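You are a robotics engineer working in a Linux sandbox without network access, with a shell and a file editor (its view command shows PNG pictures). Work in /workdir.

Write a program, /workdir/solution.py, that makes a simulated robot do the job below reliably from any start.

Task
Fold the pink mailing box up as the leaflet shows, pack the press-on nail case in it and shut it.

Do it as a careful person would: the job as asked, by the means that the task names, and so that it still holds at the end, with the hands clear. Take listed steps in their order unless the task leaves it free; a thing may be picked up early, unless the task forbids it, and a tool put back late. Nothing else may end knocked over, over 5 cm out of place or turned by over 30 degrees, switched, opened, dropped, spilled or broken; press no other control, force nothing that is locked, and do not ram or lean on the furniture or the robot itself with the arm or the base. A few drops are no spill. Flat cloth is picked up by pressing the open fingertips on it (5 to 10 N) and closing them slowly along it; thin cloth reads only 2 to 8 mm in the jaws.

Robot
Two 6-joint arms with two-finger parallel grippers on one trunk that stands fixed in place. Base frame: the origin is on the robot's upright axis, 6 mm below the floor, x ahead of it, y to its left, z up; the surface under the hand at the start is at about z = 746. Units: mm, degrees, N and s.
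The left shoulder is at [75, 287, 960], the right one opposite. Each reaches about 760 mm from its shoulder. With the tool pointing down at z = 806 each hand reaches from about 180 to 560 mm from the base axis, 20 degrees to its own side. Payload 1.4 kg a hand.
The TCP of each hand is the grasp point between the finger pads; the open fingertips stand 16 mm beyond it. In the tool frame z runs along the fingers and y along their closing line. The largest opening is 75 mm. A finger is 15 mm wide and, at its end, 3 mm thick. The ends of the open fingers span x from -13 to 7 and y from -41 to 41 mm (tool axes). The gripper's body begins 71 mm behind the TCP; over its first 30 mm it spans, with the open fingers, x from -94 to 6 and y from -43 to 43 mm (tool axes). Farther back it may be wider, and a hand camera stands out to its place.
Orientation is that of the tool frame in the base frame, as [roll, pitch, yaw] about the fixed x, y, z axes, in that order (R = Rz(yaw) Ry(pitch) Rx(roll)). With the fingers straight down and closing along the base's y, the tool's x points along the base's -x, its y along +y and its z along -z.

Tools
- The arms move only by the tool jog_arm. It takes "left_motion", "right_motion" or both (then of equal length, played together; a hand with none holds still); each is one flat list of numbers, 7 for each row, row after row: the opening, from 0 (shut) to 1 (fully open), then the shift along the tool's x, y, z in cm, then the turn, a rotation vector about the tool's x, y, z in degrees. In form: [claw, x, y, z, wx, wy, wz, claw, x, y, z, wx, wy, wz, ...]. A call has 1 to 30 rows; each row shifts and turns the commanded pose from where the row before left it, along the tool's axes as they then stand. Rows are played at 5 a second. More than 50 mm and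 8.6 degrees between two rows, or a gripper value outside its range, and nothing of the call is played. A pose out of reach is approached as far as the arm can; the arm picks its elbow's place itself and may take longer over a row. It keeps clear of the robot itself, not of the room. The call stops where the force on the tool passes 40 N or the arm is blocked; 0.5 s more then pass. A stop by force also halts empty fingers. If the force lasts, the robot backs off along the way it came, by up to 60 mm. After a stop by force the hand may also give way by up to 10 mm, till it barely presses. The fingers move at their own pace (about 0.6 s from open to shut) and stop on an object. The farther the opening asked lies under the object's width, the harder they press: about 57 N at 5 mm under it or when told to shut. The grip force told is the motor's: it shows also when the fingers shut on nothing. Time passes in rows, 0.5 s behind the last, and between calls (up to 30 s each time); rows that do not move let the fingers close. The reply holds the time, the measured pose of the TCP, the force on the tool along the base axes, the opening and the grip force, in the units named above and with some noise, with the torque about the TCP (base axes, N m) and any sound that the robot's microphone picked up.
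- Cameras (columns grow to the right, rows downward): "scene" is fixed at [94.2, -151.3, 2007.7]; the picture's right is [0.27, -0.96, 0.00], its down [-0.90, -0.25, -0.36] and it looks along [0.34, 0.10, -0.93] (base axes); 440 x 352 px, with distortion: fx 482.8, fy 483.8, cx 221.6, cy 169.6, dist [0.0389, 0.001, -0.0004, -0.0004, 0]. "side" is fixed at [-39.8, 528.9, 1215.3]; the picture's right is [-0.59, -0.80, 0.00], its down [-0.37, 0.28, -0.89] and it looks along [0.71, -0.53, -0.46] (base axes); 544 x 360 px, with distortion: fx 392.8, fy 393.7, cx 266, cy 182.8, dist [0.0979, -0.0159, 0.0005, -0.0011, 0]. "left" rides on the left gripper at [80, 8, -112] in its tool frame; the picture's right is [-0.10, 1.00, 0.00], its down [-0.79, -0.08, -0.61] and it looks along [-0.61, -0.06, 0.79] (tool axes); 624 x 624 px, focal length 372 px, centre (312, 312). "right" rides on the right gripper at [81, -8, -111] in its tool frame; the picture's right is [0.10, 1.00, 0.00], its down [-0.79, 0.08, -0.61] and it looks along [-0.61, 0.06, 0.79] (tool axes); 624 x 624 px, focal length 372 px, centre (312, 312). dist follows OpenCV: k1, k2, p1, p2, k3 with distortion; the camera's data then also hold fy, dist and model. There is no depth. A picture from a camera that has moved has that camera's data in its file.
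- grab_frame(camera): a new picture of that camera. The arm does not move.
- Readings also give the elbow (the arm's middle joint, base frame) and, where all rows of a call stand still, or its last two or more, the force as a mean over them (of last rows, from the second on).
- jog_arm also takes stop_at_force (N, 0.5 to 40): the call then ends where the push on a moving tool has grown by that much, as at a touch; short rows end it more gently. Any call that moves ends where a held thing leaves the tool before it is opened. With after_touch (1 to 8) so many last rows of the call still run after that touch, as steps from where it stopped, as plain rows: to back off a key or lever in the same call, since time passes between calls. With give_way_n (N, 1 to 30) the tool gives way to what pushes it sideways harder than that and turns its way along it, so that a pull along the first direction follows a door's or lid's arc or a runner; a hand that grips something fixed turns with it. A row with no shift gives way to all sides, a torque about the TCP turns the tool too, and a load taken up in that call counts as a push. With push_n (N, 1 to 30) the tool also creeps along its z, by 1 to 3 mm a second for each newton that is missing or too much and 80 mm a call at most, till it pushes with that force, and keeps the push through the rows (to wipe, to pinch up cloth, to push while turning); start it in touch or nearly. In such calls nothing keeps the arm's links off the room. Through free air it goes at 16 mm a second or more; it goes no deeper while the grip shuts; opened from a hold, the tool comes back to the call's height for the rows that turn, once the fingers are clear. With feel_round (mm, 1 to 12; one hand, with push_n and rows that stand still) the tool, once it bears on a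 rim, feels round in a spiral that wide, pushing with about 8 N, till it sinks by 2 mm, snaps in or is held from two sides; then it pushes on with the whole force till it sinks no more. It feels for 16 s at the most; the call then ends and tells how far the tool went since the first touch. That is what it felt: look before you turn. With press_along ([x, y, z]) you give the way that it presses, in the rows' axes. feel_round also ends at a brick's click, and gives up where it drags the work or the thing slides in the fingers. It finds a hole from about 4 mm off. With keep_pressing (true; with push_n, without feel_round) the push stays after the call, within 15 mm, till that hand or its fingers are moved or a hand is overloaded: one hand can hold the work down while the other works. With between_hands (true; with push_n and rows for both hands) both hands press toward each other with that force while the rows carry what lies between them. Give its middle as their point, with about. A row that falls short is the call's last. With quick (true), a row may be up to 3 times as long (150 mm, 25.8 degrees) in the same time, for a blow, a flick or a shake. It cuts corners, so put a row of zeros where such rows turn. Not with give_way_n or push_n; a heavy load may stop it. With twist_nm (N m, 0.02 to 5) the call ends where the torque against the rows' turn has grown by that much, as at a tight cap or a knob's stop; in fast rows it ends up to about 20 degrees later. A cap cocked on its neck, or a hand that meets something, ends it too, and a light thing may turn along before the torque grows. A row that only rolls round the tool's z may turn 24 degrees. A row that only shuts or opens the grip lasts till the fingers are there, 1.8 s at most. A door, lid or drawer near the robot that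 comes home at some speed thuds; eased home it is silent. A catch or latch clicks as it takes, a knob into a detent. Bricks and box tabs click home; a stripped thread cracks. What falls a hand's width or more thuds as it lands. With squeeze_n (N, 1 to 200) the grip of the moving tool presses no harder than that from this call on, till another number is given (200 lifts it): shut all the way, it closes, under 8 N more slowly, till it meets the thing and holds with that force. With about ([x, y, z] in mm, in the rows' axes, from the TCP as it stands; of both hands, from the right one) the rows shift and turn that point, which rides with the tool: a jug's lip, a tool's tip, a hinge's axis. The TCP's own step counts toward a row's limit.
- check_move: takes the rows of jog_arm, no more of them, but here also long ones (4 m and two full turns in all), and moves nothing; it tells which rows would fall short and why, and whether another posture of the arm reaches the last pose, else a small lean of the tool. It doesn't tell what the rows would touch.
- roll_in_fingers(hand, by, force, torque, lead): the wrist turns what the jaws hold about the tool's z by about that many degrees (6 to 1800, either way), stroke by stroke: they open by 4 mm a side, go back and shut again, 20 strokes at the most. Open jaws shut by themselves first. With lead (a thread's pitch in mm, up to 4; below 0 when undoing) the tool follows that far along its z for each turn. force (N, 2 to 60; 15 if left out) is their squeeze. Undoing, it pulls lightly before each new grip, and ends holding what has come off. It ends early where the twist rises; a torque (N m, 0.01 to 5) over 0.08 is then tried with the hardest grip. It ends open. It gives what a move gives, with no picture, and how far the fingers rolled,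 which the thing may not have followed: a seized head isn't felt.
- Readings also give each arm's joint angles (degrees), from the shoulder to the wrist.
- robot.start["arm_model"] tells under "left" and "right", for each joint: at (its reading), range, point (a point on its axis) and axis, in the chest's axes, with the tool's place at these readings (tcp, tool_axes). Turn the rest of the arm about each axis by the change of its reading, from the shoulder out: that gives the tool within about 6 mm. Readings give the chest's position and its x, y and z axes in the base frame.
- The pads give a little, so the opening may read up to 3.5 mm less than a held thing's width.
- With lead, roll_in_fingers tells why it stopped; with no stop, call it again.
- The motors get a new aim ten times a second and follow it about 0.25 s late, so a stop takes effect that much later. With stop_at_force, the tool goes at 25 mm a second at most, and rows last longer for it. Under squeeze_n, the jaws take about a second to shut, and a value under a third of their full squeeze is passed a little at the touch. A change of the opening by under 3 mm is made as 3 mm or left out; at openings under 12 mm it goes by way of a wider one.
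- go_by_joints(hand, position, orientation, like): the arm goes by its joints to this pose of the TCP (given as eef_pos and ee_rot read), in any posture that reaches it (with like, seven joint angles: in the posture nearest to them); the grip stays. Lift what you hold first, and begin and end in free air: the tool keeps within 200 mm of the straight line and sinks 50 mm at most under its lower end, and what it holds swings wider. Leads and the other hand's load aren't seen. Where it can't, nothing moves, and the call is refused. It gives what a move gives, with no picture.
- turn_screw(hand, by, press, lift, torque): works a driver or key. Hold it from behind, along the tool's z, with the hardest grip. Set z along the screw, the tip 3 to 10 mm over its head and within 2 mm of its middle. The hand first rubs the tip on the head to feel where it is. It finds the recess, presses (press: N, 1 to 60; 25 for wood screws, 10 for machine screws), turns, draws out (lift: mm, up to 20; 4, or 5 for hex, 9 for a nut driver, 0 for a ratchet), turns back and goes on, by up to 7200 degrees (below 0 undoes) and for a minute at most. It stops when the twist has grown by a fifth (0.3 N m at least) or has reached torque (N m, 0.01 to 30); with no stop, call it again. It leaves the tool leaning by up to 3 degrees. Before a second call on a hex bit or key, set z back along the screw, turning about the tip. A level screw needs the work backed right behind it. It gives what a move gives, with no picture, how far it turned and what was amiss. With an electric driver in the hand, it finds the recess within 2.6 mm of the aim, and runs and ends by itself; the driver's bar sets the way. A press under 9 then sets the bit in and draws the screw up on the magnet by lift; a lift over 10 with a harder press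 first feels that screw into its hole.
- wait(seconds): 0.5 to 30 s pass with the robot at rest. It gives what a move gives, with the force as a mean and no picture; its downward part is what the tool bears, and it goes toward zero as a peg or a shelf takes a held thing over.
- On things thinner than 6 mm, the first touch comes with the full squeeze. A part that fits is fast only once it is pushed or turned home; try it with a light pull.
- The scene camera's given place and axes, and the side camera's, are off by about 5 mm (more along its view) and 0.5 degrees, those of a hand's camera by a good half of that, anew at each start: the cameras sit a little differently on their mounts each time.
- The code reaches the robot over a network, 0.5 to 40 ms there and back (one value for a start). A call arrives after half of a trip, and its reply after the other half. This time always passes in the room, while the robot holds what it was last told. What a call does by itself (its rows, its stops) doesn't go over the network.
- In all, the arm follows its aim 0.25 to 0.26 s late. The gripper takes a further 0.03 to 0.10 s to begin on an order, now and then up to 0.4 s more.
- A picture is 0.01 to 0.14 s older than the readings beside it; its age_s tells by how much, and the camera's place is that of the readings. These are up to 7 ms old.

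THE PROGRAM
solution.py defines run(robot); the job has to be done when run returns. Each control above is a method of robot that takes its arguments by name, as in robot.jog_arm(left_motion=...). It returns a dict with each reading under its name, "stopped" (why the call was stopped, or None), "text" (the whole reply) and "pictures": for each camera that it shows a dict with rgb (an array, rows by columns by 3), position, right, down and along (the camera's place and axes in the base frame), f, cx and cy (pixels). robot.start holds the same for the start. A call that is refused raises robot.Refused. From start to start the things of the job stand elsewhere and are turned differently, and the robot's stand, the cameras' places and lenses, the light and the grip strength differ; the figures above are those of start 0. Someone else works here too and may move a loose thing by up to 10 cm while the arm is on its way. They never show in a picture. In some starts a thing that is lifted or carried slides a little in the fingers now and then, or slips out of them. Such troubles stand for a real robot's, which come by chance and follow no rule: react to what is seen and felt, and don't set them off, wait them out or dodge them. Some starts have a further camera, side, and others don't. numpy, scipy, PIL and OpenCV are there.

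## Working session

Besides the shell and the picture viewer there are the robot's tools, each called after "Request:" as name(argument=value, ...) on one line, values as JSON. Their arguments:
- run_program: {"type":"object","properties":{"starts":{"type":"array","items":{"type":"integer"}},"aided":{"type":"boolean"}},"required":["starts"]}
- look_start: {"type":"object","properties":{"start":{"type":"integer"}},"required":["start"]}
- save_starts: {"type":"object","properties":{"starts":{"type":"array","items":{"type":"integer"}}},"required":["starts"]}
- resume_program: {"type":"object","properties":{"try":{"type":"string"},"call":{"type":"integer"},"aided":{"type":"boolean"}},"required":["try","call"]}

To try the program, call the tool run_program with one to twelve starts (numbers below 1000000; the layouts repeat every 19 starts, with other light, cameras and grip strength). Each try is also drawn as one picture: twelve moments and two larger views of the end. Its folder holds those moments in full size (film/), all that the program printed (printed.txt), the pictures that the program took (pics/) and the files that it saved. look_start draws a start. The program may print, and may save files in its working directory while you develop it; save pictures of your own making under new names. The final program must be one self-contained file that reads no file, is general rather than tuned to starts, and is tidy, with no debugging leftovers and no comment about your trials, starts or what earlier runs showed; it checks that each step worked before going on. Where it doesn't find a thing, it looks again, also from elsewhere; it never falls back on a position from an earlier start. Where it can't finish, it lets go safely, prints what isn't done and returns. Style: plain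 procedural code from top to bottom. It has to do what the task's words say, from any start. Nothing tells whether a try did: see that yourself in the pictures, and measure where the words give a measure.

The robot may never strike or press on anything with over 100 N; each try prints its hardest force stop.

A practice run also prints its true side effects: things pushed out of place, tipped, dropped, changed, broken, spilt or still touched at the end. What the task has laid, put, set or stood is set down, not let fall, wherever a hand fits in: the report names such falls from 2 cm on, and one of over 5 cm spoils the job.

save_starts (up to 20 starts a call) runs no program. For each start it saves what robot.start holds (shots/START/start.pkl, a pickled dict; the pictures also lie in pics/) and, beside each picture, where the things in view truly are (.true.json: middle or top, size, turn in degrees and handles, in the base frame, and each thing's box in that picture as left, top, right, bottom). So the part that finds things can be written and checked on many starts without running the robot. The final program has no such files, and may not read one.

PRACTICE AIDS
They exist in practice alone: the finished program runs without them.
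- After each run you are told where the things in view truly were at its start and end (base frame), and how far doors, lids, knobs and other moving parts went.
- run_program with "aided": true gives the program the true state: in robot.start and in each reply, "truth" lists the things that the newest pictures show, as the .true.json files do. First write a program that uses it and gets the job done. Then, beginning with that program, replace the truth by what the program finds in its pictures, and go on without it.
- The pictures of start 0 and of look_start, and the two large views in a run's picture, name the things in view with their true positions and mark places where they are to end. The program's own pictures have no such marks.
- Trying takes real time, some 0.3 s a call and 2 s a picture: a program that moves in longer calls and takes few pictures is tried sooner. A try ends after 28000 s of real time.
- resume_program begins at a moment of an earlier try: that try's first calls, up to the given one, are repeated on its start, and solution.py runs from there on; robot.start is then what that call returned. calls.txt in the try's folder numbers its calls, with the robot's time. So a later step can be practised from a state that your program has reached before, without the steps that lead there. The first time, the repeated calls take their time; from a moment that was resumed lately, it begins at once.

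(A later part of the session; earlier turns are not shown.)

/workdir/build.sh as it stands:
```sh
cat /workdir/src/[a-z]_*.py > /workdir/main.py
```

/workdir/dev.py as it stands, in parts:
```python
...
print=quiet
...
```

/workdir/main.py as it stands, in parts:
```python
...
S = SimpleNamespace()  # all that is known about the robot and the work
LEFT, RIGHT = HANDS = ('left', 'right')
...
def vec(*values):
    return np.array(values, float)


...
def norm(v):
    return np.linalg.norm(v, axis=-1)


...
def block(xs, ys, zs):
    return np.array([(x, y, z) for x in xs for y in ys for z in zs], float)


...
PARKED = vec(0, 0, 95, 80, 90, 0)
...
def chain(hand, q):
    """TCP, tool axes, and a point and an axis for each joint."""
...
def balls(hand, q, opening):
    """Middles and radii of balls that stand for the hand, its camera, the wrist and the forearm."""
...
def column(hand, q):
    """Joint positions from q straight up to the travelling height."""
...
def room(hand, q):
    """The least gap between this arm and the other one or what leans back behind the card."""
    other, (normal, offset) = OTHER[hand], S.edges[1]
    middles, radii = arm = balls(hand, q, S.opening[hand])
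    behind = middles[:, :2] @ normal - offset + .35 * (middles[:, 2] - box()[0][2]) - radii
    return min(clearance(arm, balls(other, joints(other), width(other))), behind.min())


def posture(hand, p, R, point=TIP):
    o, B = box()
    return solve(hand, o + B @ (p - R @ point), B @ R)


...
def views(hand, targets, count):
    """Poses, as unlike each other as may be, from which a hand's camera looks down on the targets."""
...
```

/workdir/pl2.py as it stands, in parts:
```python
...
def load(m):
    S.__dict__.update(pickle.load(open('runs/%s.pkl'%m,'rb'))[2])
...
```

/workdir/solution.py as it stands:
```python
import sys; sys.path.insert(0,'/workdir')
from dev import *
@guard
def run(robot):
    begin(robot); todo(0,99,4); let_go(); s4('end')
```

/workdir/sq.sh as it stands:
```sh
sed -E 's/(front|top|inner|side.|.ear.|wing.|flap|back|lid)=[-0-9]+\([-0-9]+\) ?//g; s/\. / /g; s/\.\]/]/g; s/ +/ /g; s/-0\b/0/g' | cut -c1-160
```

```bash
cd /workdir && ls runs | tail -12; for s in 9 11 37; do echo "== $s"; grep -v "^  look\|MARK" runs/093_start$s/dev.txt | cut -c1-220 | grep -n "stop\|Trouble\|trouble\|While\|unreach\|low score\|drew\|  to " | head -50; done; cat lg7.py
```

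```text
092_start5
092_start7
093_start10
093_start11
093_start12
093_start13
093_start14
093_start17
093_start34
093_start35
093_start37
093_start9
== 9
11:  drew l 6/6 [-95.5   0.   15.9]  w2.4
12:   to [410.  50.  15.] #75 [403.  54. 730.  16.] est [ 6. -4.  1. -0.] sideL=56(58)
44:Trouble with the front wall: the fingers have missed the front wall
45:  trouble #207 [399.  52. 730.  15.] est [ 3. -1.  2. -0.] front=91(91) top=59(57) inner=120(121) sideL=88(89) fearL=90(90) bearL=92(94) sideR=90(89) fearR=90(90) bearR=91(92)
49:  stop 226 stopped in row 12 (right hand): the held thing left the tool; the commanded pose is now the measured one
66:Trouble with the front wall: it does not look done
67:  trouble #255 [411.  52. 730.  17.] est [ 5. -2.  2. -0.] front=51(50) top=4(2) inner=34(39) sideL=62(82) fearL=78(90) bearL=92(91) sideR=78(80) fearR=93(94) bearR=91(92)
81:Trouble with the front wall: the inner wall does not go over the ears
82:  trouble #279 [411.  52. 730.  17.] est [ 4. -2.  2.  1.] front=91(90) top=32(90) inner=78(90) sideL=92(62) fearL=122(80) bearL=92(91) sideR=92(78) fearR=94(90) bearR=91(90)
97:  drew l 6/6 [-86.4   0.   18.5]  w2.4
98:   to [410.   0.  15.] #324 [404.   2. 730.  15.] est [ 3. -3.  2.  0.] front=89(87) top=88(89) inner=91(90) sideL=89(89) fearL=90(90) bearL=92(92) sideR=89(90) fearR=90(90) bearR=91(91)
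118:  stop 449 row 17 (row 17: the arm would meet the robot's body; short by 4.0 mm and 1.0 degrees)
119:Trouble with raising the lid: left hand, row 17 (row 17: the arm would meet the robot's body; short by 4.0 mm and 1.0 degrees)
120:  trouble #449 [395.  -4. 730.  18.] est [ 6. -2.  2.  0.] front=89(87) top=88(89) inner=91(90) flap=55(54) sideL=89(89) fearL=90(90) bearL=92(95) wingL=96(96) sideR=89(89) fearR=90(90) bearR=91(90) wingR=99(99)
121:  stop 457 row 17 (row 17: the arm would meet the robot's body; short by 9.0 mm and 2.0 degrees)
122:Trouble with raising the lid: left hand, row 17 (row 17: the arm would meet the robot's body; short by 9.0 mm and 2.0 degrees)
123:  trouble #457 [395.  -4. 730.  18.] est [4. 2. 2. 0.] front=89(88) top=88(89) inner=91(90) flap=55(54) sideL=89(90) fearL=90(90) bearL=92(93) wingL=96(97) sideR=89(89) fearR=90(90) bearR=91(92) wingR=99(100)
== 11
5:  low score 4 (0)
11:Trouble with the left hand's survey: the box is out of reach
12:  trouble #63 [527. 155. 744.  17.] est [-4.  4. -4.  0.] sideR=41(41)
13:Trouble with the left hand's survey: the box is out of reach
14:  trouble #68 [527. 155. 744.  17.] est [-4.  3. -4. -0.] sideR=41(40)
15:Trouble with the left hand's survey: the box is out of reach
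16:  trouble #72 [527. 155. 744.  17.] est [-4.  4. -4. -0.] sideR=41(39)
17:Trouble with the left hand's survey: the box is out of reach
18:  trouble #76 [527. 155. 744.  17.] est [-4.  4. -4. -0.] sideR=41(39)
19:Trouble with the left hand's survey: the box is out of reach
20:  trouble #80 [527. 155. 744.  17.] est [-3.  4. -4. -0.] sideR=41(39)
== 37
3:  stop 30 row 30 (row 30: the arm would meet the other arm; short by 5.0 mm and 7.0 degrees)
4:Trouble with the right hand's survey: right hand, row 30 (row 30: the arm would meet the other arm; short by 5.0 mm and 7.0 degrees)
5:  trouble #30 [474. 229. 732.  64.] est [-23.  12.   2.   2.] 
6:  stop 33 row 2 (row 2: the arm would meet the other arm; short by 12.0 mm and 0.0 degrees)
7:While letting go: right hand, row 2 (row 2: the arm would meet the other arm; short by 12.0 mm and 0.0 degrees)
8:  stop 43 row 22 (row 22: the arm would meet the other arm; short by 4.0 mm and 6.0 degrees)
9:Trouble with the right hand's survey: right hand, row 22 (row 22: the arm would meet the other arm; short by 4.0 mm and 6.0 degrees)
10:  trouble #43 [474. 229. 732.  64.] est [-12.   8.   2.   1.] 
11:  stop 46 row 1 (row 1: the arm would meet the other arm; short by 12.0 mm and 1.0 degrees)
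12:While letting go: right hand, row 1 (row 1: the arm would meet the other arm; short by 12.0 mm and 1.0 degrees)
20:  stop 87 stopped in row 12 (left hand): the force on the tool passed its limit at 40 N (the readings are from after the stop); the commanded pose is now the measured one
21:Trouble with the first side: left hand, stopped in row 12 (left hand): the force on the tool passed its limit at 40 N (the readings are from after the stop); the commanded pose is now the measured one
22:  trouble #87 [475. 232. 732.  65.] est [-11.   7.   3.   0.] sideL=19(20)
27:  stop 116 row 13 (row 13: the arm would meet the robot's body; short by 8.0 mm and 3.0 degrees)
28:Trouble with the left hand's survey: left hand, row 13 (row 13: the arm would meet the robot's body; short by 8.0 mm and 3.0 degrees)
29:  trouble #116 [429.  83. 732.  22.] est [-19. -29.   4.  -7.] sideL=38(42)
30:  stop 127 row 2 (row 2: the arm would meet the robot's body; short by 4.0 mm and 1.0 degrees)
31:Trouble with the left hand's survey: left hand, row 2 (row 2: the arm would meet the robot's body; short by 4.0 mm and 1.0 degrees)
32:  trouble #127 [433.  81. 732.  21.] est [-23. -27.   3.  -6.] sideL=38(41)
import pickle,numpy as np,sys
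np.set_printoptions(precision=0,suppress=True,linewidth=200)
L=pickle.load(open('runs/%s/log.pkl'%sys.argv[1],'rb')); a,b=map(int,sys.argv[2:4])
f=lambda v:' '.join('%.0f'%x for x in v)
for r in L:
    if a<=r['n']<=b: print(r['n'],' | '.join('%s p %s F %s q %s'%(h[0],f(r[h+'_eef_pos']),f(r[h+'_wrist_force']),f(np.delete(r[h+'_joint angles'],2))) for h in sys.argv[4:]))
```

```bash
cd /workdir && python3 lg7.py 093_start9 445 457 left; echo; python3 lg7.py 093_start37 112 127 left; echo;  python3 lg7.py 093_start37 26 46 left right; grep "stop" runs/093_start10/dev.txt runs/093_start12/dev.txt | cut -c1-200; tail -5 runs/093_start37/dev.txt | cut -c1-200; grep -h "robot's body" runs/*/dev.txt | grep "^  stop" | wc -l
```

```text
445 l p 302 300 1025 F 0 0 -1 q 0 -1 95 81 90 0
447 l p 298 286 815 F -0 -2 1 q -28 17 143 17 40 -7
448 l p 298 286 815 F 0 -0 -0 q -28 17 143 17 40 -7
449 l p 298 286 815 F -0 0 -0 q -28 17 143 17 40 -7
450 l p 304 300 1022 F 0 0 -1 q -0 -1 95 80 90 0
452 l p 304 300 1022 F -0 1 -1 q -0 -1 95 80 90 0
454 l p 304 300 1022 F -2 0 -0 q -0 -1 95 80 90 0
455 l p 299 289 817 F -0 0 0 q -29 17 143 17 40 -8
456 l p 299 289 817 F 0 0 -0 q -29 17 143 17 40 -8
457 l p 299 289 817 F 1 -0 0 q -29 17 143 17 40 -8

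113 l p 415 118 750 F -1 0 2 q 43 66 71 59 138 27
114 l p 306 20 756 F 0 -2 -0 q 69 49 106 21 141 2
115 l p 306 20 756 F 0 -0 1 q 69 49 106 21 141 2
116 l p 306 20 756 F -0 0 0 q 69 49 106 21 141 2
117 l p 306 21 756 F 0 -0 0 q 69 49 106 21 141 2
118 l p 306 302 1021 F 1 0 -1 q -0 -0 95 80 90 -1
120 l p 395 73 836 F -0 0 0 q 34 24 110 21 89 -0
122 l p 314 22 807 F -0 -0 0 q 67 42 102 33 139 4
124 l p 319 15 758 F 0 -1 2 q 67 51 100 25 141 4
125 l p 306 16 759 F 0 -2 1 q 70 48 106 19 142 0
127 l p 306 16 759 F -0 -1 -1 q 70 48 106 19 142 0

26 l p 306 301 1019 F 1 -0 1 q -0 -0 95 80 90 -0 | r p 501 148 818 F 1 0 0 q 38 78 23 57 78 99
28 l p 306 301 1019 F 0 -0 -0 q -0 -0 95 80 90 -0 | r p 397 192 870 F 1 2 -1 q 57 63 37 52 83 -49
30 l p 306 301 1019 F 2 0 1 q -0 -0 95 80 90 -0 | r p 397 191 868 F -4 -5 -1 q 57 63 37 52 83 -49
31 l p 306 301 1019 F 2 0 1 q -0 -0 95 80 90 -0 | r p 396 190 875 F -2 -3 -2 q 57 63 35 54 83 -49
33 l p 306 301 1019 F 1 -0 1 q -0 -0 95 80 90 -0 | r p 396 190 874 F -0 -1 -0 q 57 63 35 54 83 -49
34 l p 306 301 1019 F 1 0 0 q -0 -0 95 80 90 -0 | r p 306 -301 1018 F 2 0 2 q -0 -0 95 80 90 0
36 l p 442 227 837 F 1 -0 1 q 10 21 115 20 86 -14 | r p 306 -301 1018 F 2 0 1 q -0 -0 95 80 90 0
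38 l p 304 302 1021 F 1 0 -1 q -0 -1 96 80 90 0 | r p 306 -301 1018 F 2 1 2 q -0 -0 95 80 90 0
39 l p 304 302 1021 F -0 0 -1 q -0 -1 96 80 90 0 | r p 393 197 827 F 2 2 0 q 52 65 44 43 87 44
41 l p 304 302 1021 F 1 -1 -0 q -0 -1 96 80 90 0 | r p 400 196 870 F 1 3 -0 q 57 64 36 52 83 -56
43 l p 304 302 1021 F 0 -1 -1 q -0 -1 96 80 90 0 | r p 399 195 869 F -1 -1 -1 q 57 64 36 53 83 -56
44 l p 304 302 1021 F 0 -1 -2 q -0 -1 96 80 90 0 | r p 401 196 872 F 3 3 0 q 57 63 36 52 83 -56
46 l p 304 302 1021 F -0 -1 -1 q -0 -1 96 80 90 0 | r p 400 196 871 F -2 -3 0 q 57 63 36 52 83 -56
runs/093_start10/dev.txt:  stop 381 row 1 (row 1: the arm would meet the robot's body; short by 13.0 mm and 0.0 degrees)
runs/093_start10/dev.txt:  stop 398 row 1 (row 1: the arm would meet the robot's body; short by 4.0 mm and 0.0 degrees)
runs/093_start10/dev.txt:  stop 415 row 2 (row 2: the arm would meet the robot's body; short by 20.0 mm and 0.0 degrees)
runs/093_start12/dev.txt:  stop 23 row 21 (row 21: the arm would meet the other arm; short by 21.0 mm and 2.0 degrees)
runs/093_start12/dev.txt:  stop 135 stopped in row 3 (left hand): the held thing left the tool; the commanded pose is now the measured one
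  trouble #116 [429.  83. 732.  22.] est [-19. -29.   4.  -7.] sideL=38(42)
  stop 127 row 2 (row 2: the arm would meet the robot's body; short by 4.0 mm and 1.0 degrees)
Trouble with the left hand's survey: left hand, row 2 (row 2: the arm would meet the robot's body; short by 4.0 mm and 1.0 degrees)
  trouble #127 [433.  81. 732.  21.] est [-23. -27.   3.  -6.] sideL=38(41)
end | b -0 l 0 f -0 w 0 0 e -0 0 s 38 0 t 0 [438.  79. 732.  20.]
7
```

```bash
cd /workdir && cat bodyfit.py | head -60; ls runs/093_start9/film
```

```text
import pickle,re,numpy as np
from ak import *
from scipy.optimize import minimize
np.set_printoptions(precision=1,suppress=True,linewidth=200)
D=pickle.load(open('runs/023_start16/body.pkl','rb'))
from collections import Counter
print(Counter(re.sub(r'[-\d.]+','',t.split(';')[0])[:90] for q,t in D))
D=[(q,t) for q,t in D if 'body' in t or 'every row' in t]
Q=np.array([q for q,t in D]); y=np.array(['body' in t for q,t in D])
C=[chain('left',q) for q in Q]; P=np.array([c[0] for c in C]); R=np.array([c[1] for c in C]); pts=np.array([c[2] for c in C])
feats={'p4':pts[:,3],'p5':pts[:,4],'tip':P+R@[0,0,16],'cam':P+R@[80,8,-112],'body':P+R@[-90,0,-80]}
for k,X in feats.items():
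    b=max((np.mean((X[:,0]<t)==y),t) for t in range(0,400,5)); print(k,b)
for j in range(6):
    b=max((max(np.mean((Q[:,j]<t)==y),np.mean((Q[:,j]>t)==y)),t) for t in range(-100,180,2)); print('q',j+1,b)
print(y.mean())
import cv2
ims=[]
for k in ('p4','p5','cam'):
  for a,b in ((1,0),(2,0)):
    im=np.full((330,420,3),255,np.uint8); X=feats[k]
    for x,bad in zip(X,y):
        u=(400-x[1])*.6 if a==1 else (x[2]-700)
        cv2.circle(im,(int(u),int(320-x[0]*.7)),2,(0,0,255) if bad else (0,160,0),-1)
    cv2.putText(im,k+(' y' if a==1 else ' z'),(5,15),0,.5,(0,0,0)); ims.append(im)
cv2.imwrite('tmp/a.png',np.vstack([np.hstack(ims[0::2]),np.hstack(ims[1::2])]))
print('---')
rng=np.random.default_rng(0)
F={'p4':pts[:,3],'p5':pts[:,4],'tip':P+R@[0,0,16],'cam':P+R@[90,8,-125],'body':P+R@[-90,0,-80],'b1':P+R@[-45,70,-90],'b2':P+R@[-45,-70,-90]}
X=np.array([f[:,0] for f in F.values()]).T; t=np.full(len(F),150.)
cost=lambda t:(((X<t).any(1))&~y).sum()+3*((~(X<t).any(1))&y).sum()
for it in range(6):
    for j in range(len(t)):
        c=[(cost(np.where(np.arange(len(t))==j,v,t)),v) for v in range(50,300,3)]; t[j]=min(c)[1]
print(dict(zip(F,t)),'false block',(((X<t).any(1))&~y).sum(),'missed',((~(X<t).any(1))&y).sum())
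for i in np.where((~(X<t).any(1))&y)[0]: print(Q[i],X[i],F['cam'][i])
00_0s.png
01_37s.png
02_88s.png
03_128s.png
04_185s.png
05_293s.png
06_413s.png
07_605s.png
08_697s.png
09_816s.png
10_960s.png
11_1008s.png
```

```bash
cd /workdir && cat > t17.py <<'E'
import pickle,re,numpy as np
from main import *
np.set_printoptions(precision=0,suppress=True,linewidth=200)
for q in ([-28,17,143,17,40,-7],[69,49,106,21,141,2]):
    p,R,pts,ax=chain(LEFT,vec(*q)); print(pts); m,r=balls(LEFT,vec(*q),40); print(np.c_[m,r])
D=pickle.load(open('runs/023_start16/body.pkl','rb')); print(len(D)); 
from collections import Counter
print(Counter(re.sub(r'[-\d.]+','',t.split(';')[0])[:120] for q,t in D))
print([t for q,t in D if 'body' in t][:2])
E
python3 t17.py; python3 lg7.py 093_start10 376 381 left right;  python3 lg7.py 093_start10 411 415 left right; grep -n "trouble" runs/093_start10/dev.txt | cut -c1-120; ls runs/023_start16; ls runs/093_start9/
```

```text
[[  60.  300.  960.]
 [  78.  309.  960.]
 [ 146.  346. 1212.]
 [ 270.  411. 1003.]
 [ 273.  413.  929.]
 [ 273.  413.  929.]]
[[ 301.  366.  883.   28.]
 [ 273.  413.  929.   34.]
 [ 164.  334.  885.   24.]
 [ 208.  351.  889.   10.]
 [ 298.  294.  796.    6.]
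 [ 301.  325.  816.   10.]
 [ 268.  364.  824.    8.]
 [ 310.  377.  826.    8.]
 [ 344.  396.  836.   12.]
 [ 304.  268.  826.    6.]
 [ 308.  294.  852.   10.]
 [ 283.  302.  896.    8.]
 [ 325.  315.  899.    8.]
 [ 359.  335.  908.   12.]
 [ 335.  446.  933.   34.]
 [ 333.  445.  969.   30.]
 [ 270.  411. 1003.   51.]
 [ 228.  389. 1073.   35.]]
[[  60.  300.  960.]
 [  67.  281.  960.]
 [ 139.   95. 1133.]
 [ 195.  -52.  937.]
 [ 197.  -57.  863.]
 [ 197.  -57.  863.]]
[[ 250.  -40.  818.   28.]
 [ 197.  -57.  863.   34.]
 [ 174.   77.  825.   24.]
 [ 194.   35.  828.   10.]
 [ 321.   31.  764.    6.]
 [ 305.    8.  790.   10.]
 [ 282.   17.  834.    8.]
 [ 302.  -21.  835.    8.]
 [ 313.  -59.  842.   12.]
 [ 299.   19.  734.    6.]
 [ 279.   -7.  753.   10.]
 [ 229.  -12.  760.    8.]
 [ 249.  -51.  761.    8.]
 [ 260.  -89.  768.   12.]
 [ 222. -122.  868.   34.]
 [ 221. -120.  904.   30.]
 [ 195.  -52.  937.   51.]
 [ 176.   -3. 1002.   35.]]
900
Counter({'every row is in reach': 469, "left hand would fall short: row  (row : the arm would meet the robot's body": 206, 'left hand would fall short: row  (row : the arm would meet the other arm': 107, 'left hand would fall short: row ,  (row : the arm would meet the other arm': 101, "left hand would fall short: row ,  (row : the arm would meet the robot's body": 17})
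["left hand would fall short: row 3 (row 3: the arm would meet the robot's body; short by 27.0 mm and 3.0 degrees; no clear posture reaches the last pose from here; it does with the tool turned by [-9.0, 12.0, -2.0] degrees about the base axes)", "left hand would fall short: row 3 (row 3: the arm would meet the robot's body; short by 11.0 mm and 1.0 degrees; no clear posture reaches the last pose from here; it does with the tool turned by [-23.0, 17.0, 10.0] degrees about the base axes)"]
377 l p 295 290 828 F 1 1 0 q -29 13 143 20 40 -6 | r p 408 -70 776 F 0 -0 0 q 33 37 105 19 94 17
378 l p 295 290 828 F 0 -0 0 q -29 13 143 20 40 -6 | r p 412 -79 777 F 2 1 1 q 27 35 109 14 80 15
379 l p 297 281 814 F 0 1 2 q -27 16 145 14 40 -3 | r p 412 -79 777 F 2 1 -1 q 27 35 109 14 80 15
380 l p 297 282 814 F -0 -1 0 q -27 16 145 14 40 -3 | r p 412 -79 777 F 2 0 1 q 27 35 109 14 80 15
381 l p 297 281 814 F -0 -1 -0 q -27 16 145 14 40 -3 | r p 412 -78 777 F -1 -0 -0 q 27 35 109 14 80 15
411 l p 292 281 826 F -0 -0 1 q -28 12 146 16 41 -3 | r p 410 -77 775 F 0 -1 0 q 32 37 105 19 93 15
412 l p 292 281 826 F 0 1 1 q -28 12 146 16 41 -3 | r p 414 -84 776 F 1 1 -0 q 26 36 109 14 79 13
413 l p 295 272 814 F 0 0 2 q -25 14 147 10 41 1 | r p 414 -84 776 F 2 2 -1 q 26 36 109 14 79 13
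414 l p 295 273 813 F -1 0 0 q -26 15 147 10 41 1 | r p 414 -84 776 F 2 2 -1 q 26 36 109 14 79 13
415 l p 295 273 813 F -0 -0 -0 q -26 15 147 10 41 1 | r p 414 -84 776 F 0 -0 0 q 26 36 109 14 79 13
100:  trouble #381 [400.  -8. 762.  19.] est [ -3.   6. -15.  -0.] front=89(89) top=92(90) inner=88(90) flap=50(51) side
105:  trouble #398 [400. -12. 762.  19.] est [ -2.   7. -15.  -0.] front=89(90) top=90(91) inner=91(90) flap=50(51) side
110:  trouble #415 [400. -14. 762.  19.] est [ -1.   5. -15.  -0.] front=89(89) top=87(91) inner=93(90) flap=50(50) side
body.pkl
calls.txt
film.png
printed.txt
solution.py
calls.txt
dev.txt
film
film.png
log.pkl
look007.jpg
look007.pkl
look010.jpg
look010.pkl
look012.jpg
look012.pkl
look014.jpg
look014.pkl
look016.jpg
look016.pkl
look019.jpg
look019.pkl
look022.jpg
look022.pkl
look024.jpg
look024.pkl
look026.jpg
look026.pkl
look028.jpg
look028.pkl
look030.jpg
look030.pkl
look035.jpg
look035.pkl
look045.jpg
look045.pkl
look053.jpg
look053.pkl
look061.jpg
look061.pkl
look068.jpg
look068.pkl
look070.jpg
look070.pkl
look075.jpg
look075.pkl
look077.jpg
look077.pkl
look089.jpg
look089.pkl
look091.jpg
look091.pkl
look102.jpg
look102.pkl
look110.jpg
look110.pkl
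look118.jpg
look118.pkl
look130.jpg
look130.pkl
look133.jpg
look133.pkl
look137.jpg
look137.pkl
look140.jpg
look140.pkl
look142.jpg
look142.pkl
look145.jpg
look145.pkl
look149.jpg
look149.pkl
look153.jpg
look153.pkl
look156.jpg
look156.pkl
look158.jpg
look158.pkl
look161.jpg
look161.pkl
look165.jpg
look165.pkl
look175.jpg
look175.pkl
look183.jpg
look183.pkl
look186.jpg
look186.pkl
look189.jpg
look189.pkl
look202.jpg
look202.pkl
look214.jpg
look214.pkl
look216.jpg
look216.pkl
look219.jpg
look219.pkl
look233.jpg
look233.pkl
look255.jpg
look255.pkl
look259.jpg
look259.pkl
look261.jpg
look261.pkl
look264.jpg
look264.pkl
look286.jpg
look286.pkl
look288.jpg
look288.pkl
look291.jpg
look291.pkl
look301.jpg
look301.pkl
look316.jpg
look316.pkl
look319.jpg
look319.pkl
look324.jpg
look324.pkl
look326.jpg
look326.pkl
look336.jpg
look336.pkl
look344.jpg
look344.pkl
look352.jpg
look352.pkl
look365.jpg
look365.pkl
look367.jpg
look367.pkl
look379.jpg
look379.pkl
look387.jpg
look387.pkl
look394.jpg
look394.pkl
look407.jpg
look407.pkl
look409.jpg
look409.pkl
look419.jpg
look419.pkl
look430.jpg
look430.pkl
look437.jpg
look437.pkl
look453.jpg
look453.pkl
pics
pinched.pkl
printed.txt
s0.pkl
s1.pkl
s10.pkl
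s11.pkl
s12.pkl
s13.pkl
s14.pkl
s15.pkl
s16.pkl
s2.pkl
s3.pkl
s4.pkl
s5.pkl
s6.pkl
s7.pkl
s8.pkl
s9.pkl
solution.py
```

View /workdir/runs/093_start9/film/11_1008s.png

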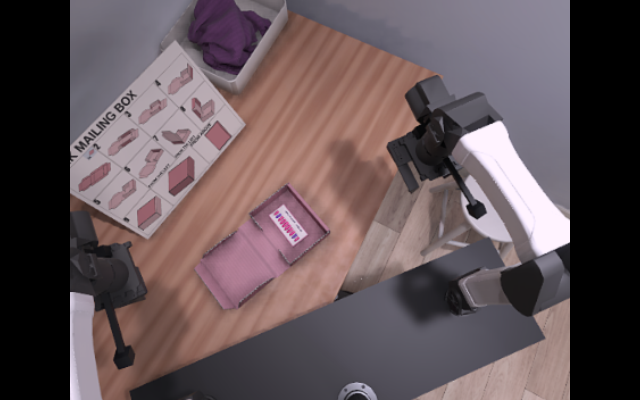

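```bash
cd /workdir && cat runs/023_start16/solution.py; cat > t17.py <<'E'
import pickle,re,numpy as np
from main import *
from scipy.optimize import minimize
np.set_printoptions(precision=0,suppress=True,linewidth=200)
D=pickle.load(open('runs/023_start16/body.pkl','rb'))
D=[(q,t) for q,t in D if ('body' in t and 'row 3 (' in t[:45]) or 'every row' in t]
y=np.array(['body' in t for q,t in D]); short=np.array([float(re.search(r'short by ([\d.]+)',t)[1]) if 'body' in t else 0 for q,t in D])
M=np.array([balls(LEFT,q,75)[0] for q,t in D]); r=balls(LEFT,D[0][0],75)[1]
def gap(par,M):
    X,z0,z1=par[:3]
    dx=(M[...,0]-X); dz=np.maximum(z0-M[...,2],M[...,2]-z1)
    return np.hypot(dx.clip(0),dz.clip(0))+np.minimum(np.maximum(dx,dz),0)-r
def cost(par):
    g=gap(par,M).min(1); return np.log1p(np.exp(np.where(y,g,-g)/4).clip(0,100)).sum()
for x0 in ([150,850,900],[140,700,900],[150,880,900]):
    res=minimize(cost,x0,method='Nelder-Mead'); g=gap(res.x,M); gm=g.min(1); print(res.x,res.fun,'missed',(y&(gm>0)).sum(),'false',(~y&(gm<0)).sum())
for i in np.where(y&(gm>0)|~y&(gm<0))[0]: print(y[i],short[i],'%.0f'%gm[i],g[i].argmin(),M[i,g[i].argmin()],D[i][0])
for q in ([-28,17,143,17,40,-7],[69,49,106,21,141,2],[-27,16,145,14,40,-3],[-26,15,147,10,41,1]):
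    g=gap(res.x,balls(LEFT,vec(*q),40)[0]); print(g.min(),g.argmin())
E
python3 t17.py
```

```text
import sys; sys.path.insert(0,'/workdir')
from steps import *
def run(robot):
    begin(robot); rng=np.random.default_rng(1); out=[]
    swing(Rr,V(60,0,95,80,90,0)); swing(L,V(20,35,75,70,90,0)); play(); print(pose(L)[0],pose(Rr)[0])
    p0,R0=S.cmd[L]
    while len(out)<900:
        p=V(rng.uniform(150,370),rng.uniform(-200,380),rng.uniform(690,800)); R=Rz(rng.uniform(0,360))@Ry(rng.uniform(0,55))@Rz(rng.uniform(0,360))@DOWN
        q,m=ik(L,p-R@TIP,R)
        if m<2: continue
        P=[chain(L,S.q[L]+(q-S.q[L])*t)[:2] for t in (.34,.67,1)]; a=(p0,R0); rows=[]
        for b in P: rows+=[1,*(a[1].T@(b[0]-a[0])/10),*np.degrees(Rot.from_matrix(a[1].T@b[1]).as_rotvec())]; a=b
        try: r=robot.check_move(left_motion=[float(x) for x in rows])
        except robot.Refused as e: r={'text':'REF'+str(e)}
        out.append((q,r['text']))
    pickle.dump(out,open('body.pkl','wb'))
    for q,t in out[:3]: print(q,t[:300])
[162. 795. 862.] 69.72953927401312 missed 17 false 17
[162. 795. 862.] 69.72953927411848 missed 17 false 17
[162. 795. 862.] 69.72953927478673 missed 17 false 17
True 11.0 5 2 [166. 189. 890.] [ 38.  40. 124.  35.  60.   2.]
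True 8.0 1 6 [171.  31. 863.] [ 61.  18. 128.  19.  93.  90.]
False 0.0 -27 2 [139. 453. 859.] [-29.  26. 139.  31.  73. -56.]
False 0.0 -7 2 [179. 372. 865.] [-31.  11. 144.   8.  52. -13.]
False 0.0 -3 1 [184.  97. 883.] [ 59.  28. 152. -28. 116. -56.]
True 4.0 9 8 [183. 411. 817.] [-18.  24. 147.  24.  97.  71.]
True 10.0 4 6 [174. 111. 813.] [ 40.  27. 141.  15.  77. 103.]
True 4.0 8 11 [178. 106. 799.] [ 51.  31. 131.  19.  89. -23.]
False 0.0 -1 2 [185. -65. 828.] [ 54.  40. 112.  -3.  98.  63.]
False 0.0 -5 2 [181. 197. 813.] [ 39.  29. 137.   5. 137.  21.]
False 0.0 -1 2 [185.  78. 819.] [ 52.  32. 126. -11.  78.  14.]
True 13.0 0 6 [170.  27. 804.] [ 52.  34. 133.  -3.  67. 103.]
True 9.0 5 6 [175. 431. 807.] [-36.  35. 132.  43.  80. -14.]
False 0.0 -6 2 [173.  57. 876.] [ 47.  40. 116.   8.  52.  35.]
False 0.0 -14 2 [172.  53. 846.] [ 42.  13. 154. -24. 108.  70.]
True 4.0 14 5 [183. 288. 782.] [ -7.  36. 135.  44.  65.  13.]
False 0.0 -7 2 [168.  68. 878.] [ 36.  26. 133.  21.  90.  67.]
False 0.0 -4 16 [207. 230. 874.] [ 25.  54. 156. -78.  66. -80.]
True 9.0 5 11 [170. 119. 872.] [ 47.   1. 146.  22.  94.   3.]
False 0.0 -8 16 [189. 250. 896.] [ 21.  48. 164. -71. 123. -88.]
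True 14.0 1 13 [147. 102. 874.] [ 52.  15. 133.  37.  86. -85.]
False 0.0 -5 2 [181. 111. 844.] [ 47.  52. 105.  44. 111.  26.]
True 6.0 1 4 [169. 388. 825.] [  4.  38. 129.  57. 119.  29.]
False 0.0 -1 2 [185. 111. 860.] [ 36.  39. 119.  27.  89.  36.]
True 11.0 1 6 [171. 179. 846.] [ 33.  10. 148.  25.  90.  92.]
False 0.0 -5 2 [181. 154. 861.] [ 21.  28. 136.  17.  93.  44.]
True 54.0 7 4 [175. 370. 800.] [-10.  -8. 156.  32.  93.  -2.]
True 10.0 1 6 [171. 303. 847.] [-15.   4. 156.  22.  78.  57.]
False 0.0 -3 2 [155.  81. 883.] [ 36.   6. 150.  15. 103.  81.]
False 0.0 -11 2 [175. 311. 861.] [  1.  23. 142.  12.  79.  -9.]
True 15.0 1 11 [171. 278. 831.] [ -2.  16. 152.  24.  89. -28.]
True 10.0 3 11 [173. 315. 836.] [-15.   6. 157.  19.  90. -38.]
False 0.0 -2 2 [184. 183. 858.] [ 23.  32. 127.  44. 127.  50.]
True 5.0 3 4 [171. 392. 826.] [ -6.  32. 127.  57. 115.  33.]
-0.98526485529068 2
-11.876889692876574 2
0.5130809008252122 2
-0.39702729274479864 2
```

```bash
cd /workdir && cut -c1-170 runs/093_start37/dev.txt | sed -n 12,34p; cat v2.py; ls runs/093_start37/look*.jpg | tr '\n' ' ' | sed 's#runs/093_start37/##g'
```

```text
  trouble #43 [474. 229. 732.  64.] est [-12.   8.   2.   1.] 
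  stop 46 row 1 (row 1: the arm would meet the other arm; short by 12.0 mm and 1.0 degrees)
While letting go: right hand, row 1 (row 1: the arm would meet the other arm; short by 12.0 mm and 1.0 degrees)
  MARK s2 61
  done the right hand's survey #61 [474. 229. 732.  64.] est [-2.  5.  2.  1.] 
  shift case [636.8 -30.7 214. ] [646.8 -50.7 734.5] right 3 [-0.5  0.  -0.8]
  case r 1.01 [ 7.5 20.3  2. ] [-2.7  8.6  2. ]
  case r 1.01 [-4.6  6.6 -1. ] [-7.3 15.1  1. ]
  MARK s3 70
  done making room #70 [474. 229. 732.  64.] est [-2.  5.  2.  1.] 
  sideL l fan0 est 0 true 0 
  sideL l fan0 est 20 true 19  [-6.3 -7.5] 0/52 0/52 0/52 0/52 L8 0/50 0/50 21/46 45/39
  stop 87 stopped in row 12 (left hand): the force on the tool passed its limit at 40 N (the readings are from after the stop); the commanded pose is now the measured one
Trouble with the first side: left hand, stopped in row 12 (left hand): the force on the tool passed its limit at 40 N (the readings are from after the stop); the commande
  trouble #87 [475. 232. 732.  65.] est [-11.   7.   3.   0.] sideL=19(20)
  sideL l fan0 est 19 true 19 
  sideL l fan0 est 30 true 30  [ 1.4 -7.4] L0 19/41 19/41 35/40 62/38
  sideL l fan0 est 41 true 40  [ 1.6 -8.1] L-1 30/37 30/37 49/35 78/32
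  MARK s4 110
  done the first side #110 [475. 232. 732.  64.] est [-11.   6.   3.   1.] sideL=40(41)
  stop 116 row 13 (row 13: the arm would meet the robot's body; short by 8.0 mm and 3.0 degrees)
Trouble with the left hand's survey: left hand, row 13 (row 13: the arm would meet the robot's body; short by 8.0 mm and 3.0 degrees)
  trouble #116 [429.  83. 732.  22.] est [-19. -29.   4.  -7.] sideL=38(42)
import sys,glob,cv2,numpy as np
run=sys.argv[1]; ims=[]
for a in sys.argv[2:]:
    if a.isdigit(): im=cv2.imread('runs/%s/look%03d.jpg'%(run,int(a)))[124:]
    else:
        x=sorted(glob.glob('runs/%s/pics/*.png'%run))[int(a)]; im=cv2.imread(x)
        if 'left' in x or 'right' in x: im=im[::-1,::-1][124:]
    ims.append(cv2.resize(im,(im.shape[1]*420//im.shape[0],420)))
cv2.imwrite('tmp/a.png',np.hstack(ims))
look007.jpg look009.jpg look011.jpg look013.jpg look016.jpg look018.jpg look021.jpg look024.jpg look027.jpg look037.jpg look040.jpg look050.jpg look053.jpg look055.jpg look057.jpg look059.jpg look061.jpg look072.jpg look084.jpg look092.jpg look094.jpg look102.jpg look110.jpg look112.jpg look121.jpg look123.jpg 
```

```bash
cd /workdir && python3 lg7.py 093_start37 110 127 left; python3 v2.py 093_start37 112 121 123; python3 lg7.py 093_start37 83 88 left; sed -n 83,87p runs/093_start37/calls.txt | cut -c1-300
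```

```text
111 l p 413 114 802 F 0 -0 1 q 43 59 70 66 137 28
113 l p 415 118 750 F -1 0 2 q 43 66 71 59 138 27
114 l p 306 20 756 F 0 -2 -0 q 69 49 106 21 141 2
115 l p 306 20 756 F 0 -0 1 q 69 49 106 21 141 2
116 l p 306 20 756 F -0 0 0 q 69 49 106 21 141 2
117 l p 306 21 756 F 0 -0 0 q 69 49 106 21 141 2
118 l p 306 302 1021 F 1 0 -1 q -0 -0 95 80 90 -1
120 l p 395 73 836 F -0 0 0 q 34 24 110 21 89 -0
122 l p 314 22 807 F -0 -0 0 q 67 42 102 33 139 4
124 l p 319 15 758 F 0 -1 2 q 67 51 100 25 141 4
125 l p 306 16 759 F 0 -2 1 q 70 48 106 19 142 0
127 l p 306 16 759 F -0 -1 -1 q 70 48 106 19 142 0
83 l p 442 145 812 F 1 -1 -0 q 22 44 83 48 91 -1
85 l p 423 126 750 F 0 -1 -0 q 26 49 88 39 91 2
86 l p 423 126 750 F 0 -0 0 q 26 49 88 39 91 2
87 l p 423 126 750 F 0 0 0 q 26 49 88 39 91 2
88 l p 422 126 750 F -0 0 -1 q 26 49 88 39 91 2
83 183.7 s go_by_joints
84 185.4 s jog_arm
85 188.4 s jog_arm
86 188.4 s grab_frame
87 194.0 s jog_arm
```

View /workdir/tmp/a.png

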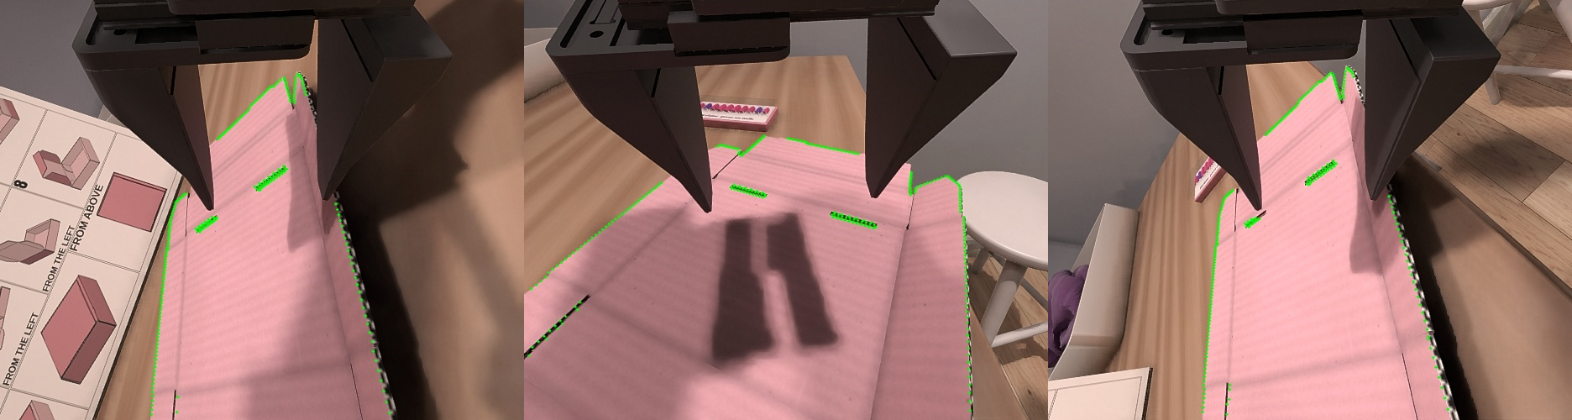

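```bash
cd /workdir && python3 lg7.py 093_start12 19 24 left right; cat t16.py; cat > t17.py <<'E'
import pickle,re,numpy as np
from main import *
np.set_printoptions(precision=0,suppress=True,linewidth=200)
for q in ([57,63,37,52,83,-49],[57,63,35,54,83,-49],[57,63,36,52,83,-56]):
    a=balls(RIGHT,vec(*q),75); b=balls(LEFT,PARKED,75); d=norm(a[0][:,None]-b[0])-a[1][:,None]-b[1]; i,j=np.unravel_index(d.argmin(),d.shape); print(d.min(),i,j,a[0][i],b[0][j])
n,T,d=pickle.load(open('runs/093_start37/s1.pkl','rb')); S.__dict__.update(d)
S.reply={h+'_joint angles':np.insert(PARKED,2,0) for h in HANDS}; S.reply.update({h+'_gripper_width':75 for h in HANDS})
for p,R in views(RIGHT, block([0], (-60, 60, 160), [0]), 5):
    q,m=posture(RIGHT,p,R); print(p,q,m,[round(room(RIGHT,c)) for c in column(RIGHT,q)])
E
sh build.sh; python3 t17.py
```

```text
20 l p 308 301 1019 F 1 0 0 q -0 0 95 80 90 -0 | r p 306 -299 1020 F 1 -1 -2 q 0 -0 95 80 90 0
21 l p 308 301 1019 F 2 1 1 q -0 0 95 80 90 -0 | r p 308 203 896 F -4 -5 -2 q 57 57 43 53 70 13
23 l p 308 301 1019 F 2 1 2 q -0 0 95 80 90 -0 | r p 309 203 896 F 3 4 1 q 57 57 43 53 70 13
24 l p 308 301 1019 F 1 1 1 q -0 0 95 80 90 -0 | r p 303 -299 1020 F 2 1 0 q 0 -1 96 80 90 -0
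from dev import *
import glob
main.play=lambda *a:None
for d in ['runs/092_start%d'%i for i in (18,5,3,16)]:
  for w in ((100,-61,75),(95,-45,75)):
    n,T,s=pickle.load(open(d+'/pinched.pkl','rb')); S.__dict__.update(s)
    L=pickle.load(open(d+'/log.pkl','rb')); S.reply=[r for r in L if r['n']<=n][-1]
    R=rx(-12) @ ry(4) @ stick(-120, 0); o=[]
    def rep():
        o.append(min(round(room(LEFT,q)) for q,_ in S.queue)); S.queue=[]
    travel(LEFT,vec(*w),R,18); rep(); path(LEFT,vec(62,-61,60)); rep(); path(LEFT,vec(62,-61,46)); rep(); path(LEFT,vec(*w)); rep(); park(LEFT); rep()
    loud(d[-7:],w,o,'%.0f'%posture(LEFT,vec(*w),R)[1])
9.204958817138703 14 13 [ 389.  206. 1064.] [ 388.  252. 1095.]
5.404772147092153 14 13 [ 388.  205. 1073.] [ 388.  252. 1095.]
5.90634759448362 14 13 [ 389.  206. 1070.] [ 388.  252. 1095.]
[-46.  65.  75.] [54. 60. 53. 34. 88. 46.] 15.188825069513257 [48, 34, 26]
[-37. -39.  77.] [  55.   64.   48.   38.  100. -105.] 11.847875476436911 [49, 36, 25]
[-43. -59.  77.] [ 40.  66.  44.  41.  79. 102.] 9.357951475712582 [109, 90, 72]
[-46.  55.  75.] [ 59.  58.  56.  33.  84. -59.] 17.556108218260476 [27, 17, 8]
[-37. 139.  77.] [56. 65. 46. 43. 73. 89.] 10.190683187873674 [45, 31, 22]
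```

```bash
cd /workdir && cat t9.py; cut -c1-170 runs/093_start9/dev.txt | sed -n 28,96p
```

```text
from dev import *
L={0:(484,27,38),1:(491,52,46),2:(470,251,53),3:(477,88,48),4:(437,188,89),5:(499,-32,17),6:(379,116,-142),7:(517,9,48),8:(404,152,61),9:(426,-8,30),10:(484,-33,30),11:(525,154,16),12:(442,228,76),13:(491,120,30),14:(461,160,53),15:(448,145,174),16:(347,76,40),17:(476,105,59),18:(474,229,64)}
S.x = np.r_[ARM_MEAN, ARM_MEAN, HOME[:2], 740, HOME[2]]
if __name__=='__main__':
  for k,(x,y,a) in L.items():
    s=''
    for n in FLAPS:
        w=fold_ways(n); r=rate(w,vec(x,y,740),rz(a)); s+=' %s %s%3.0f'%(n,w[r.argmax()][0][0],r.max())
    loud(k,s)
  sideR l fan-10 est 29 true 29  [-5.4 -5.8] L0 19/43 19/43 34/39 62/38
  sideR l fan-10 est 39 true 38  [-3.3 -6.1] L-1 30/40 30/40 46/36 75/34
  sideR l fan-10 est 79 true 78  70/46 98/34 110/31 116/30 125/26 131/23 138/19 138/16
  MARK s8 130
  done the right side #130 [399.  53. 730.  15.] est [6. 1. 1. 0.] sideL=78(78) sideR=78(79)
  bearL est 92 true 93  max 172 side 91 w 7
  bearR est 92 true 91  max 172 side 89 w 6
  MARK s9 147
  done the back ears #147 [398.  52. 730.  16.] est [ 5. -2.  2. -0.] sideL=74(74) bearL=93(92) sideR=73(74) bearR=91(92)
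  fearL est 94 true 91  max 172 side 88 w 7
  fearR est 94 true 93  max 172 side 88 w 12
  MARK s10 163
  done the front ears #163 [397.  53. 730.  15.] est [ 3. -2.  2. -0.] sideL=72(74) fearL=91(94) bearL=93(93) sideR=75(76) fearR=93(94) bearR=91(93)
  inner r fan20 est 0 true 0 
  inner r fan20 est 19 true 18  [ 1.9 -4.5] 0/50 0/50 L7 1/40 1/40 15/39 43/38
  inner r fan20 est 30 true 28  [-0.3 -4.5] L-1 18/41 18/41 33/39 60/36
  MARK s11 183
  done the inner wall's crease #183 [397.  52. 730.  15.] est [ 6. -2.  2. -0.] inner=28(30) sideL=72(72) fearL=91(92) bearL=93(93) sideR=75(75) fearR=93(94) bearR=91(92)
  arc w53 F [0. 0. 0.] | 85 9 49 | s 72 75 e 91 93 [397.  52.  15.]
  over 56 w52 F [-0.  3. -5.] | 92 14 59 | s 74 89 e 100 115 [397.  53.  15.]
  over 51 w53 F [  0.   1. -10.] | 92 14 72 | s 76 89 e 101 115 [397.  53.  15.]
  over 47 w53 F [  0.   1. -10.] | 92 14 80 | s 78 90 e 101 119 [397.  53.  15.]
  over 44 w53 F [  0.   1. -11.] | 92 14 88 | s 81 90 e 100 123 [397.  53.  15.]
  over 30 w53 F [  0.   1. -11.] | 90 12 119 | s 84 90 e 90 94 [398.  53.  15.]
  pinch w9 F [0. 0. 0.] | 91 55 124 | s 87 90 e 90 90 [398.  52.  16.]
  pinch w8 F [ 0.  0. -2.] | 91 59 120 | s 88 90 e 90 90 [399.  51.  15.]
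  MARK pinched 201
  press [ 64. -42.  40.] w17 F [ 0.  0. -8.] | 91 59 120 | s 88 90 e 90 90 [399.  52.  15.]
  press [ 48. -27.   7.] w17 F [  0.   0. -20.] | 91 59 120 | s 88 90 e 90 90 [399.  52.  15.]
Trouble with the front wall: the fingers have missed the front wall
  trouble #207 [399.  52. 730.  15.] est [ 3. -1.  2. -0.] front=91(91) top=59(57) inner=120(121) sideL=88(89) fearL=90(90) bearL=92(94) sideR=90(89) fearR=90(90) bearR=9
  arc w53 F [0. 0. 0.] | 53 33 72 | s 78 78 e 88 88 [415.  43.  19.]
  over 48 w53 F [ 0.  3. -5.] | 38 35 72 | s 78 91 e 88 88 [416.  44.  19.]
  over 12 w53 F [  0.   1. -10.] | 27 33 72 | s 73 91 e 68 88 [416.  44.  19.]
  stop 226 stopped in row 12 (right hand): the held thing left the tool; the commanded pose is now the measured one
  pinch w7 F [0. 0. 0.] | 87 -2 14 | s 59 91 e 88 89 [416.  44.  19.]
  pinch w6 F [ 0.  0. -2.] | 90 -8 17 | s 59 78 e 90 90 [417.  43.  19.]
  MARK pinched 232
  look 233 l 0.35 75 [ 12.8 -11.6   0.    0.   -0.   -0.5]
  press [ 61. -55.  46.] w17 F [ 0.  0. -8.] | 90 -8 16 | s 59 87 e 90 92 [415.  43.  19.]
  press [ 56. -51.  36.] w17 F [  0.   0. -20.] | 90 -7 16 | s 59 92 e 90 98 [412.  41.  20.]
    pinch w13 F [0. 0. 0.] | 79 3 29 | s 61 92 e 84 98 [412.  41.  19.]
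    pinch w6 F [0. 0. 0.] | 88 -2 15 | s 61 92 e 88 98 [412.  41.  20.]
  press [ 55. -48.  31.] w17 F [  0.   0. -24.] | 88 -2 14 | s 61 92 e 88 98 [412.  41.  20.]
    pinch w13 F [0. 0. 0.] | 80 3 26 | s 62 92 e 86 98 [412.  41.  19.]
    pinch w6 F [0. 0. 0.] | 89 -3 13 | s 61 92 e 89 98 [412.  40.  20.]
  press [ 54. -47.  27.] w17 F [  0.   0. -27.] | 89 -3 13 | s 61 92 e 89 98 [412.  40.  20.]
    pinch w13 F [0. 0. 0.] | 81 2 25 | s 62 92 e 89 98 [412.  40.  20.]
    pinch w6 F [0. 0. 0.] | 90 -6 14 | s 61 92 e 90 98 [412.  40.  20.]
  press [ 53. -48.  27.] w17 F [  0.   0. -28.] | 90 -6 14 | s 61 92 e 90 98 [412.  40.  20.]
    pinch w13 F [0. 0. 0.] | 82 2 24 | s 62 92 e 90 98 [412.  40.  20.]
    pinch w6 F [0. 0. 0.] | 90 -5 14 | s 61 92 e 90 98 [412.  40.  20.]
  press [ 53. -48.  27.] w17 F [  0.   0. -28.] | 74 4 33 | s 62 92 e 90 98 [412.  40.  20.]
Trouble with the front wall: it does not look done
  trouble #255 [411.  52. 730.  17.] est [ 5. -2.  2. -0.] front=51(50) top=4(2) inner=34(39) sideL=62(82) fearL=78(90) bearL=92(91) sideR=78(80) fearR=93(94) bearR=91(92
  arc w53 F [0. 0. 0.] | 80 11 52 | s 63 78 e 88 93 [411.  52.  17.]
  over 59 w53 F [-0.  3. -5.] | 91 16 58 | s 67 92 e 109 94 [411.  52.  17.]
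  over 57 w53 F [ -0.   1. -10.] | 91 16 61 | s 68 92 e 111 93 [411.  52.  17.]
  over 53 w53 F [ -0.   1. -10.] | 91 16 65 | s 70 92 e 113 94 [411.  52.  17.]
  over 51 w53 F [ -0.   1. -11.] | 91 19 67 | s 73 92 e 117 94 [411.  52.  17.]
  over 48 w53 F [ -0.   1. -11.] | 91 22 68 | s 76 92 e 120 94 [411.  52.  17.]
  over 47 w53 F [ -0.   1. -11.] | 91 24 70 | s 79 92 e 122 94 [411.  52.  17.]
  over 45 w53 F [ -0.   1. -12.] | 91 26 70 | s 81 92 e 123 94 [411.  52.  17.]
  over 43 w53 F [ -0.   1. -12.] | 91 28 71 | s 84 92 e 125 94 [411.  52.  17.]
  over 42 w53 F [ -0.   1. -13.] | 91 30 72 | s 87 92 e 126 94 [411.  52.  17.]
  over 40 w53 F [ -0.   1. -13.] | 91 31 73 | s 90 92 e 127 94 [411.  52.  17.]
  over 39 w53 F [ -0.   1. -13.] | 91 32 76 | s 92 92 e 126 94 [411.  52.  17.]
  over 38 w53 F [ -0.   1. -14.] | 91 32 77 | s 92 92 e 124 94 [411.  52.  17.]
Trouble with the front wall: the inner wall does not go over the ears
```

```bash
cd /workdir && for d in runs/09[0-3]_start*; do echo -n "${d#runs/} "; grep -A12 "MARK pinched" $d/dev.txt | grep "^  press" | head -3 | sed 's/w17 F.*\] |//; s/| s.*//; s/w18 F.*\] |//; s/  press//' | tr '\n' ' ' | sh sq.sh; echo; done | grep -v '^$'; python3 lg7.py 093_start9 201 207 left; python3 v2.py 093_start9 202
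```

```text
090_start2 
091_start3 
092_start15  [ 60 -58 47] 91 58 121 [ 58 -55 40] 91 59 120 [ 56 -53 32] 90 87 94 
092_start16  [ 60 -57 46] 91 58 121 [ 58 -54 41] 91 58 121 [ 56 -50 31] 90 92 89 
092_start18  [ 55 -61 44] 91 59 120 [ 52 -59 38] 91 60 120 [ 52 -58 35] 90 74 107 
092_start2  [ 60 -61 49] w20 F [ 0 0 -8] | 91 48 118 [ 60 -58 43] w20 F [ 0 0 -20] | 91 55 115 [ 59 -56 39] w20 F [ 0 0 -24] | 90 69 109 
092_start3  [ 60 -58 45] 90 70 110 [ 60 -56 42] 90 70 110 [ 57 -53 34] 89 89 92 
092_start4  [ 60 -56 58] 91 58 121 [ 57 -51 45] 91 58 121 [ 54 -48 37] 90 66 114 
092_start5  [ 59 -56 44] 90 70 110 [ 58 -56 41] 90 70 110 [ 54 -52 31] 90 90 90 
092_start7  [ 60 -61 47] 91 59 121 [ 59 -60 43] 91 59 120 [ 56 -55 32] 90 90 90 
093_start10  [ 62 -59 46] 91 59 120 [ 61 -56 41] 91 59 120 [ 59 -53 30] 90 94 87 
093_start11 
093_start12  [ 61 -60 45] 90 60 119 [ 60 -58 42] 90 60 119 [ 58 -56 37] 90 72 108 
093_start13  [ 63 -58 44] 91 57 114 [ 61 -56 38] 91 61 111 [ 60 -55 32] 90 70 105 
093_start14  [ 64 -60 46] 91 47 118 [ 62 -58 41] 91 51 116 [ 60 -57 38] 91 58 110 
093_start17  [ 64 -59 49] w20 F [ 0 0 -8] | 91 58 121 [ 62 -55 41] w20 F [ 0 0 -20] | 91 59 121 [ 60 -52 32] w20 F [ 0 0 -28] | 90 90 91 
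093_start34  [ 65 -60 45] 91 59 120 [ 62 -57 41] 91 59 120 [ 61 -55 35] 90 79 102 
093_start35  [ 65 -56 46] 91 59 120 [ 65 -53 40] 91 60 120 [ 62 -49 30] 90 90 90 
093_start37 
093_start9  [ 64 -42 40] 91 59 120 [ 48 -27 7] 91 59 120 [ 61 -55 46] 90 -8 16 
201 l p 466 135 827 F -1 -1 -1 q 17 33 99 30 64 -58
203 l p 544 113 876 F -5 1 -0 q 12 60 42 76 76 93
204 l p 503 30 826 F 1 -1 0 q 22 61 51 65 76 93
205 l p 474 15 804 F 1 0 2 q 25 56 66 55 77 96
206 l p 468 29 789 F -1 0 -0 q 25 57 67 56 81 96
207 l p 449 39 757 F -3 -0 15 q 26 60 68 56 83 96
```

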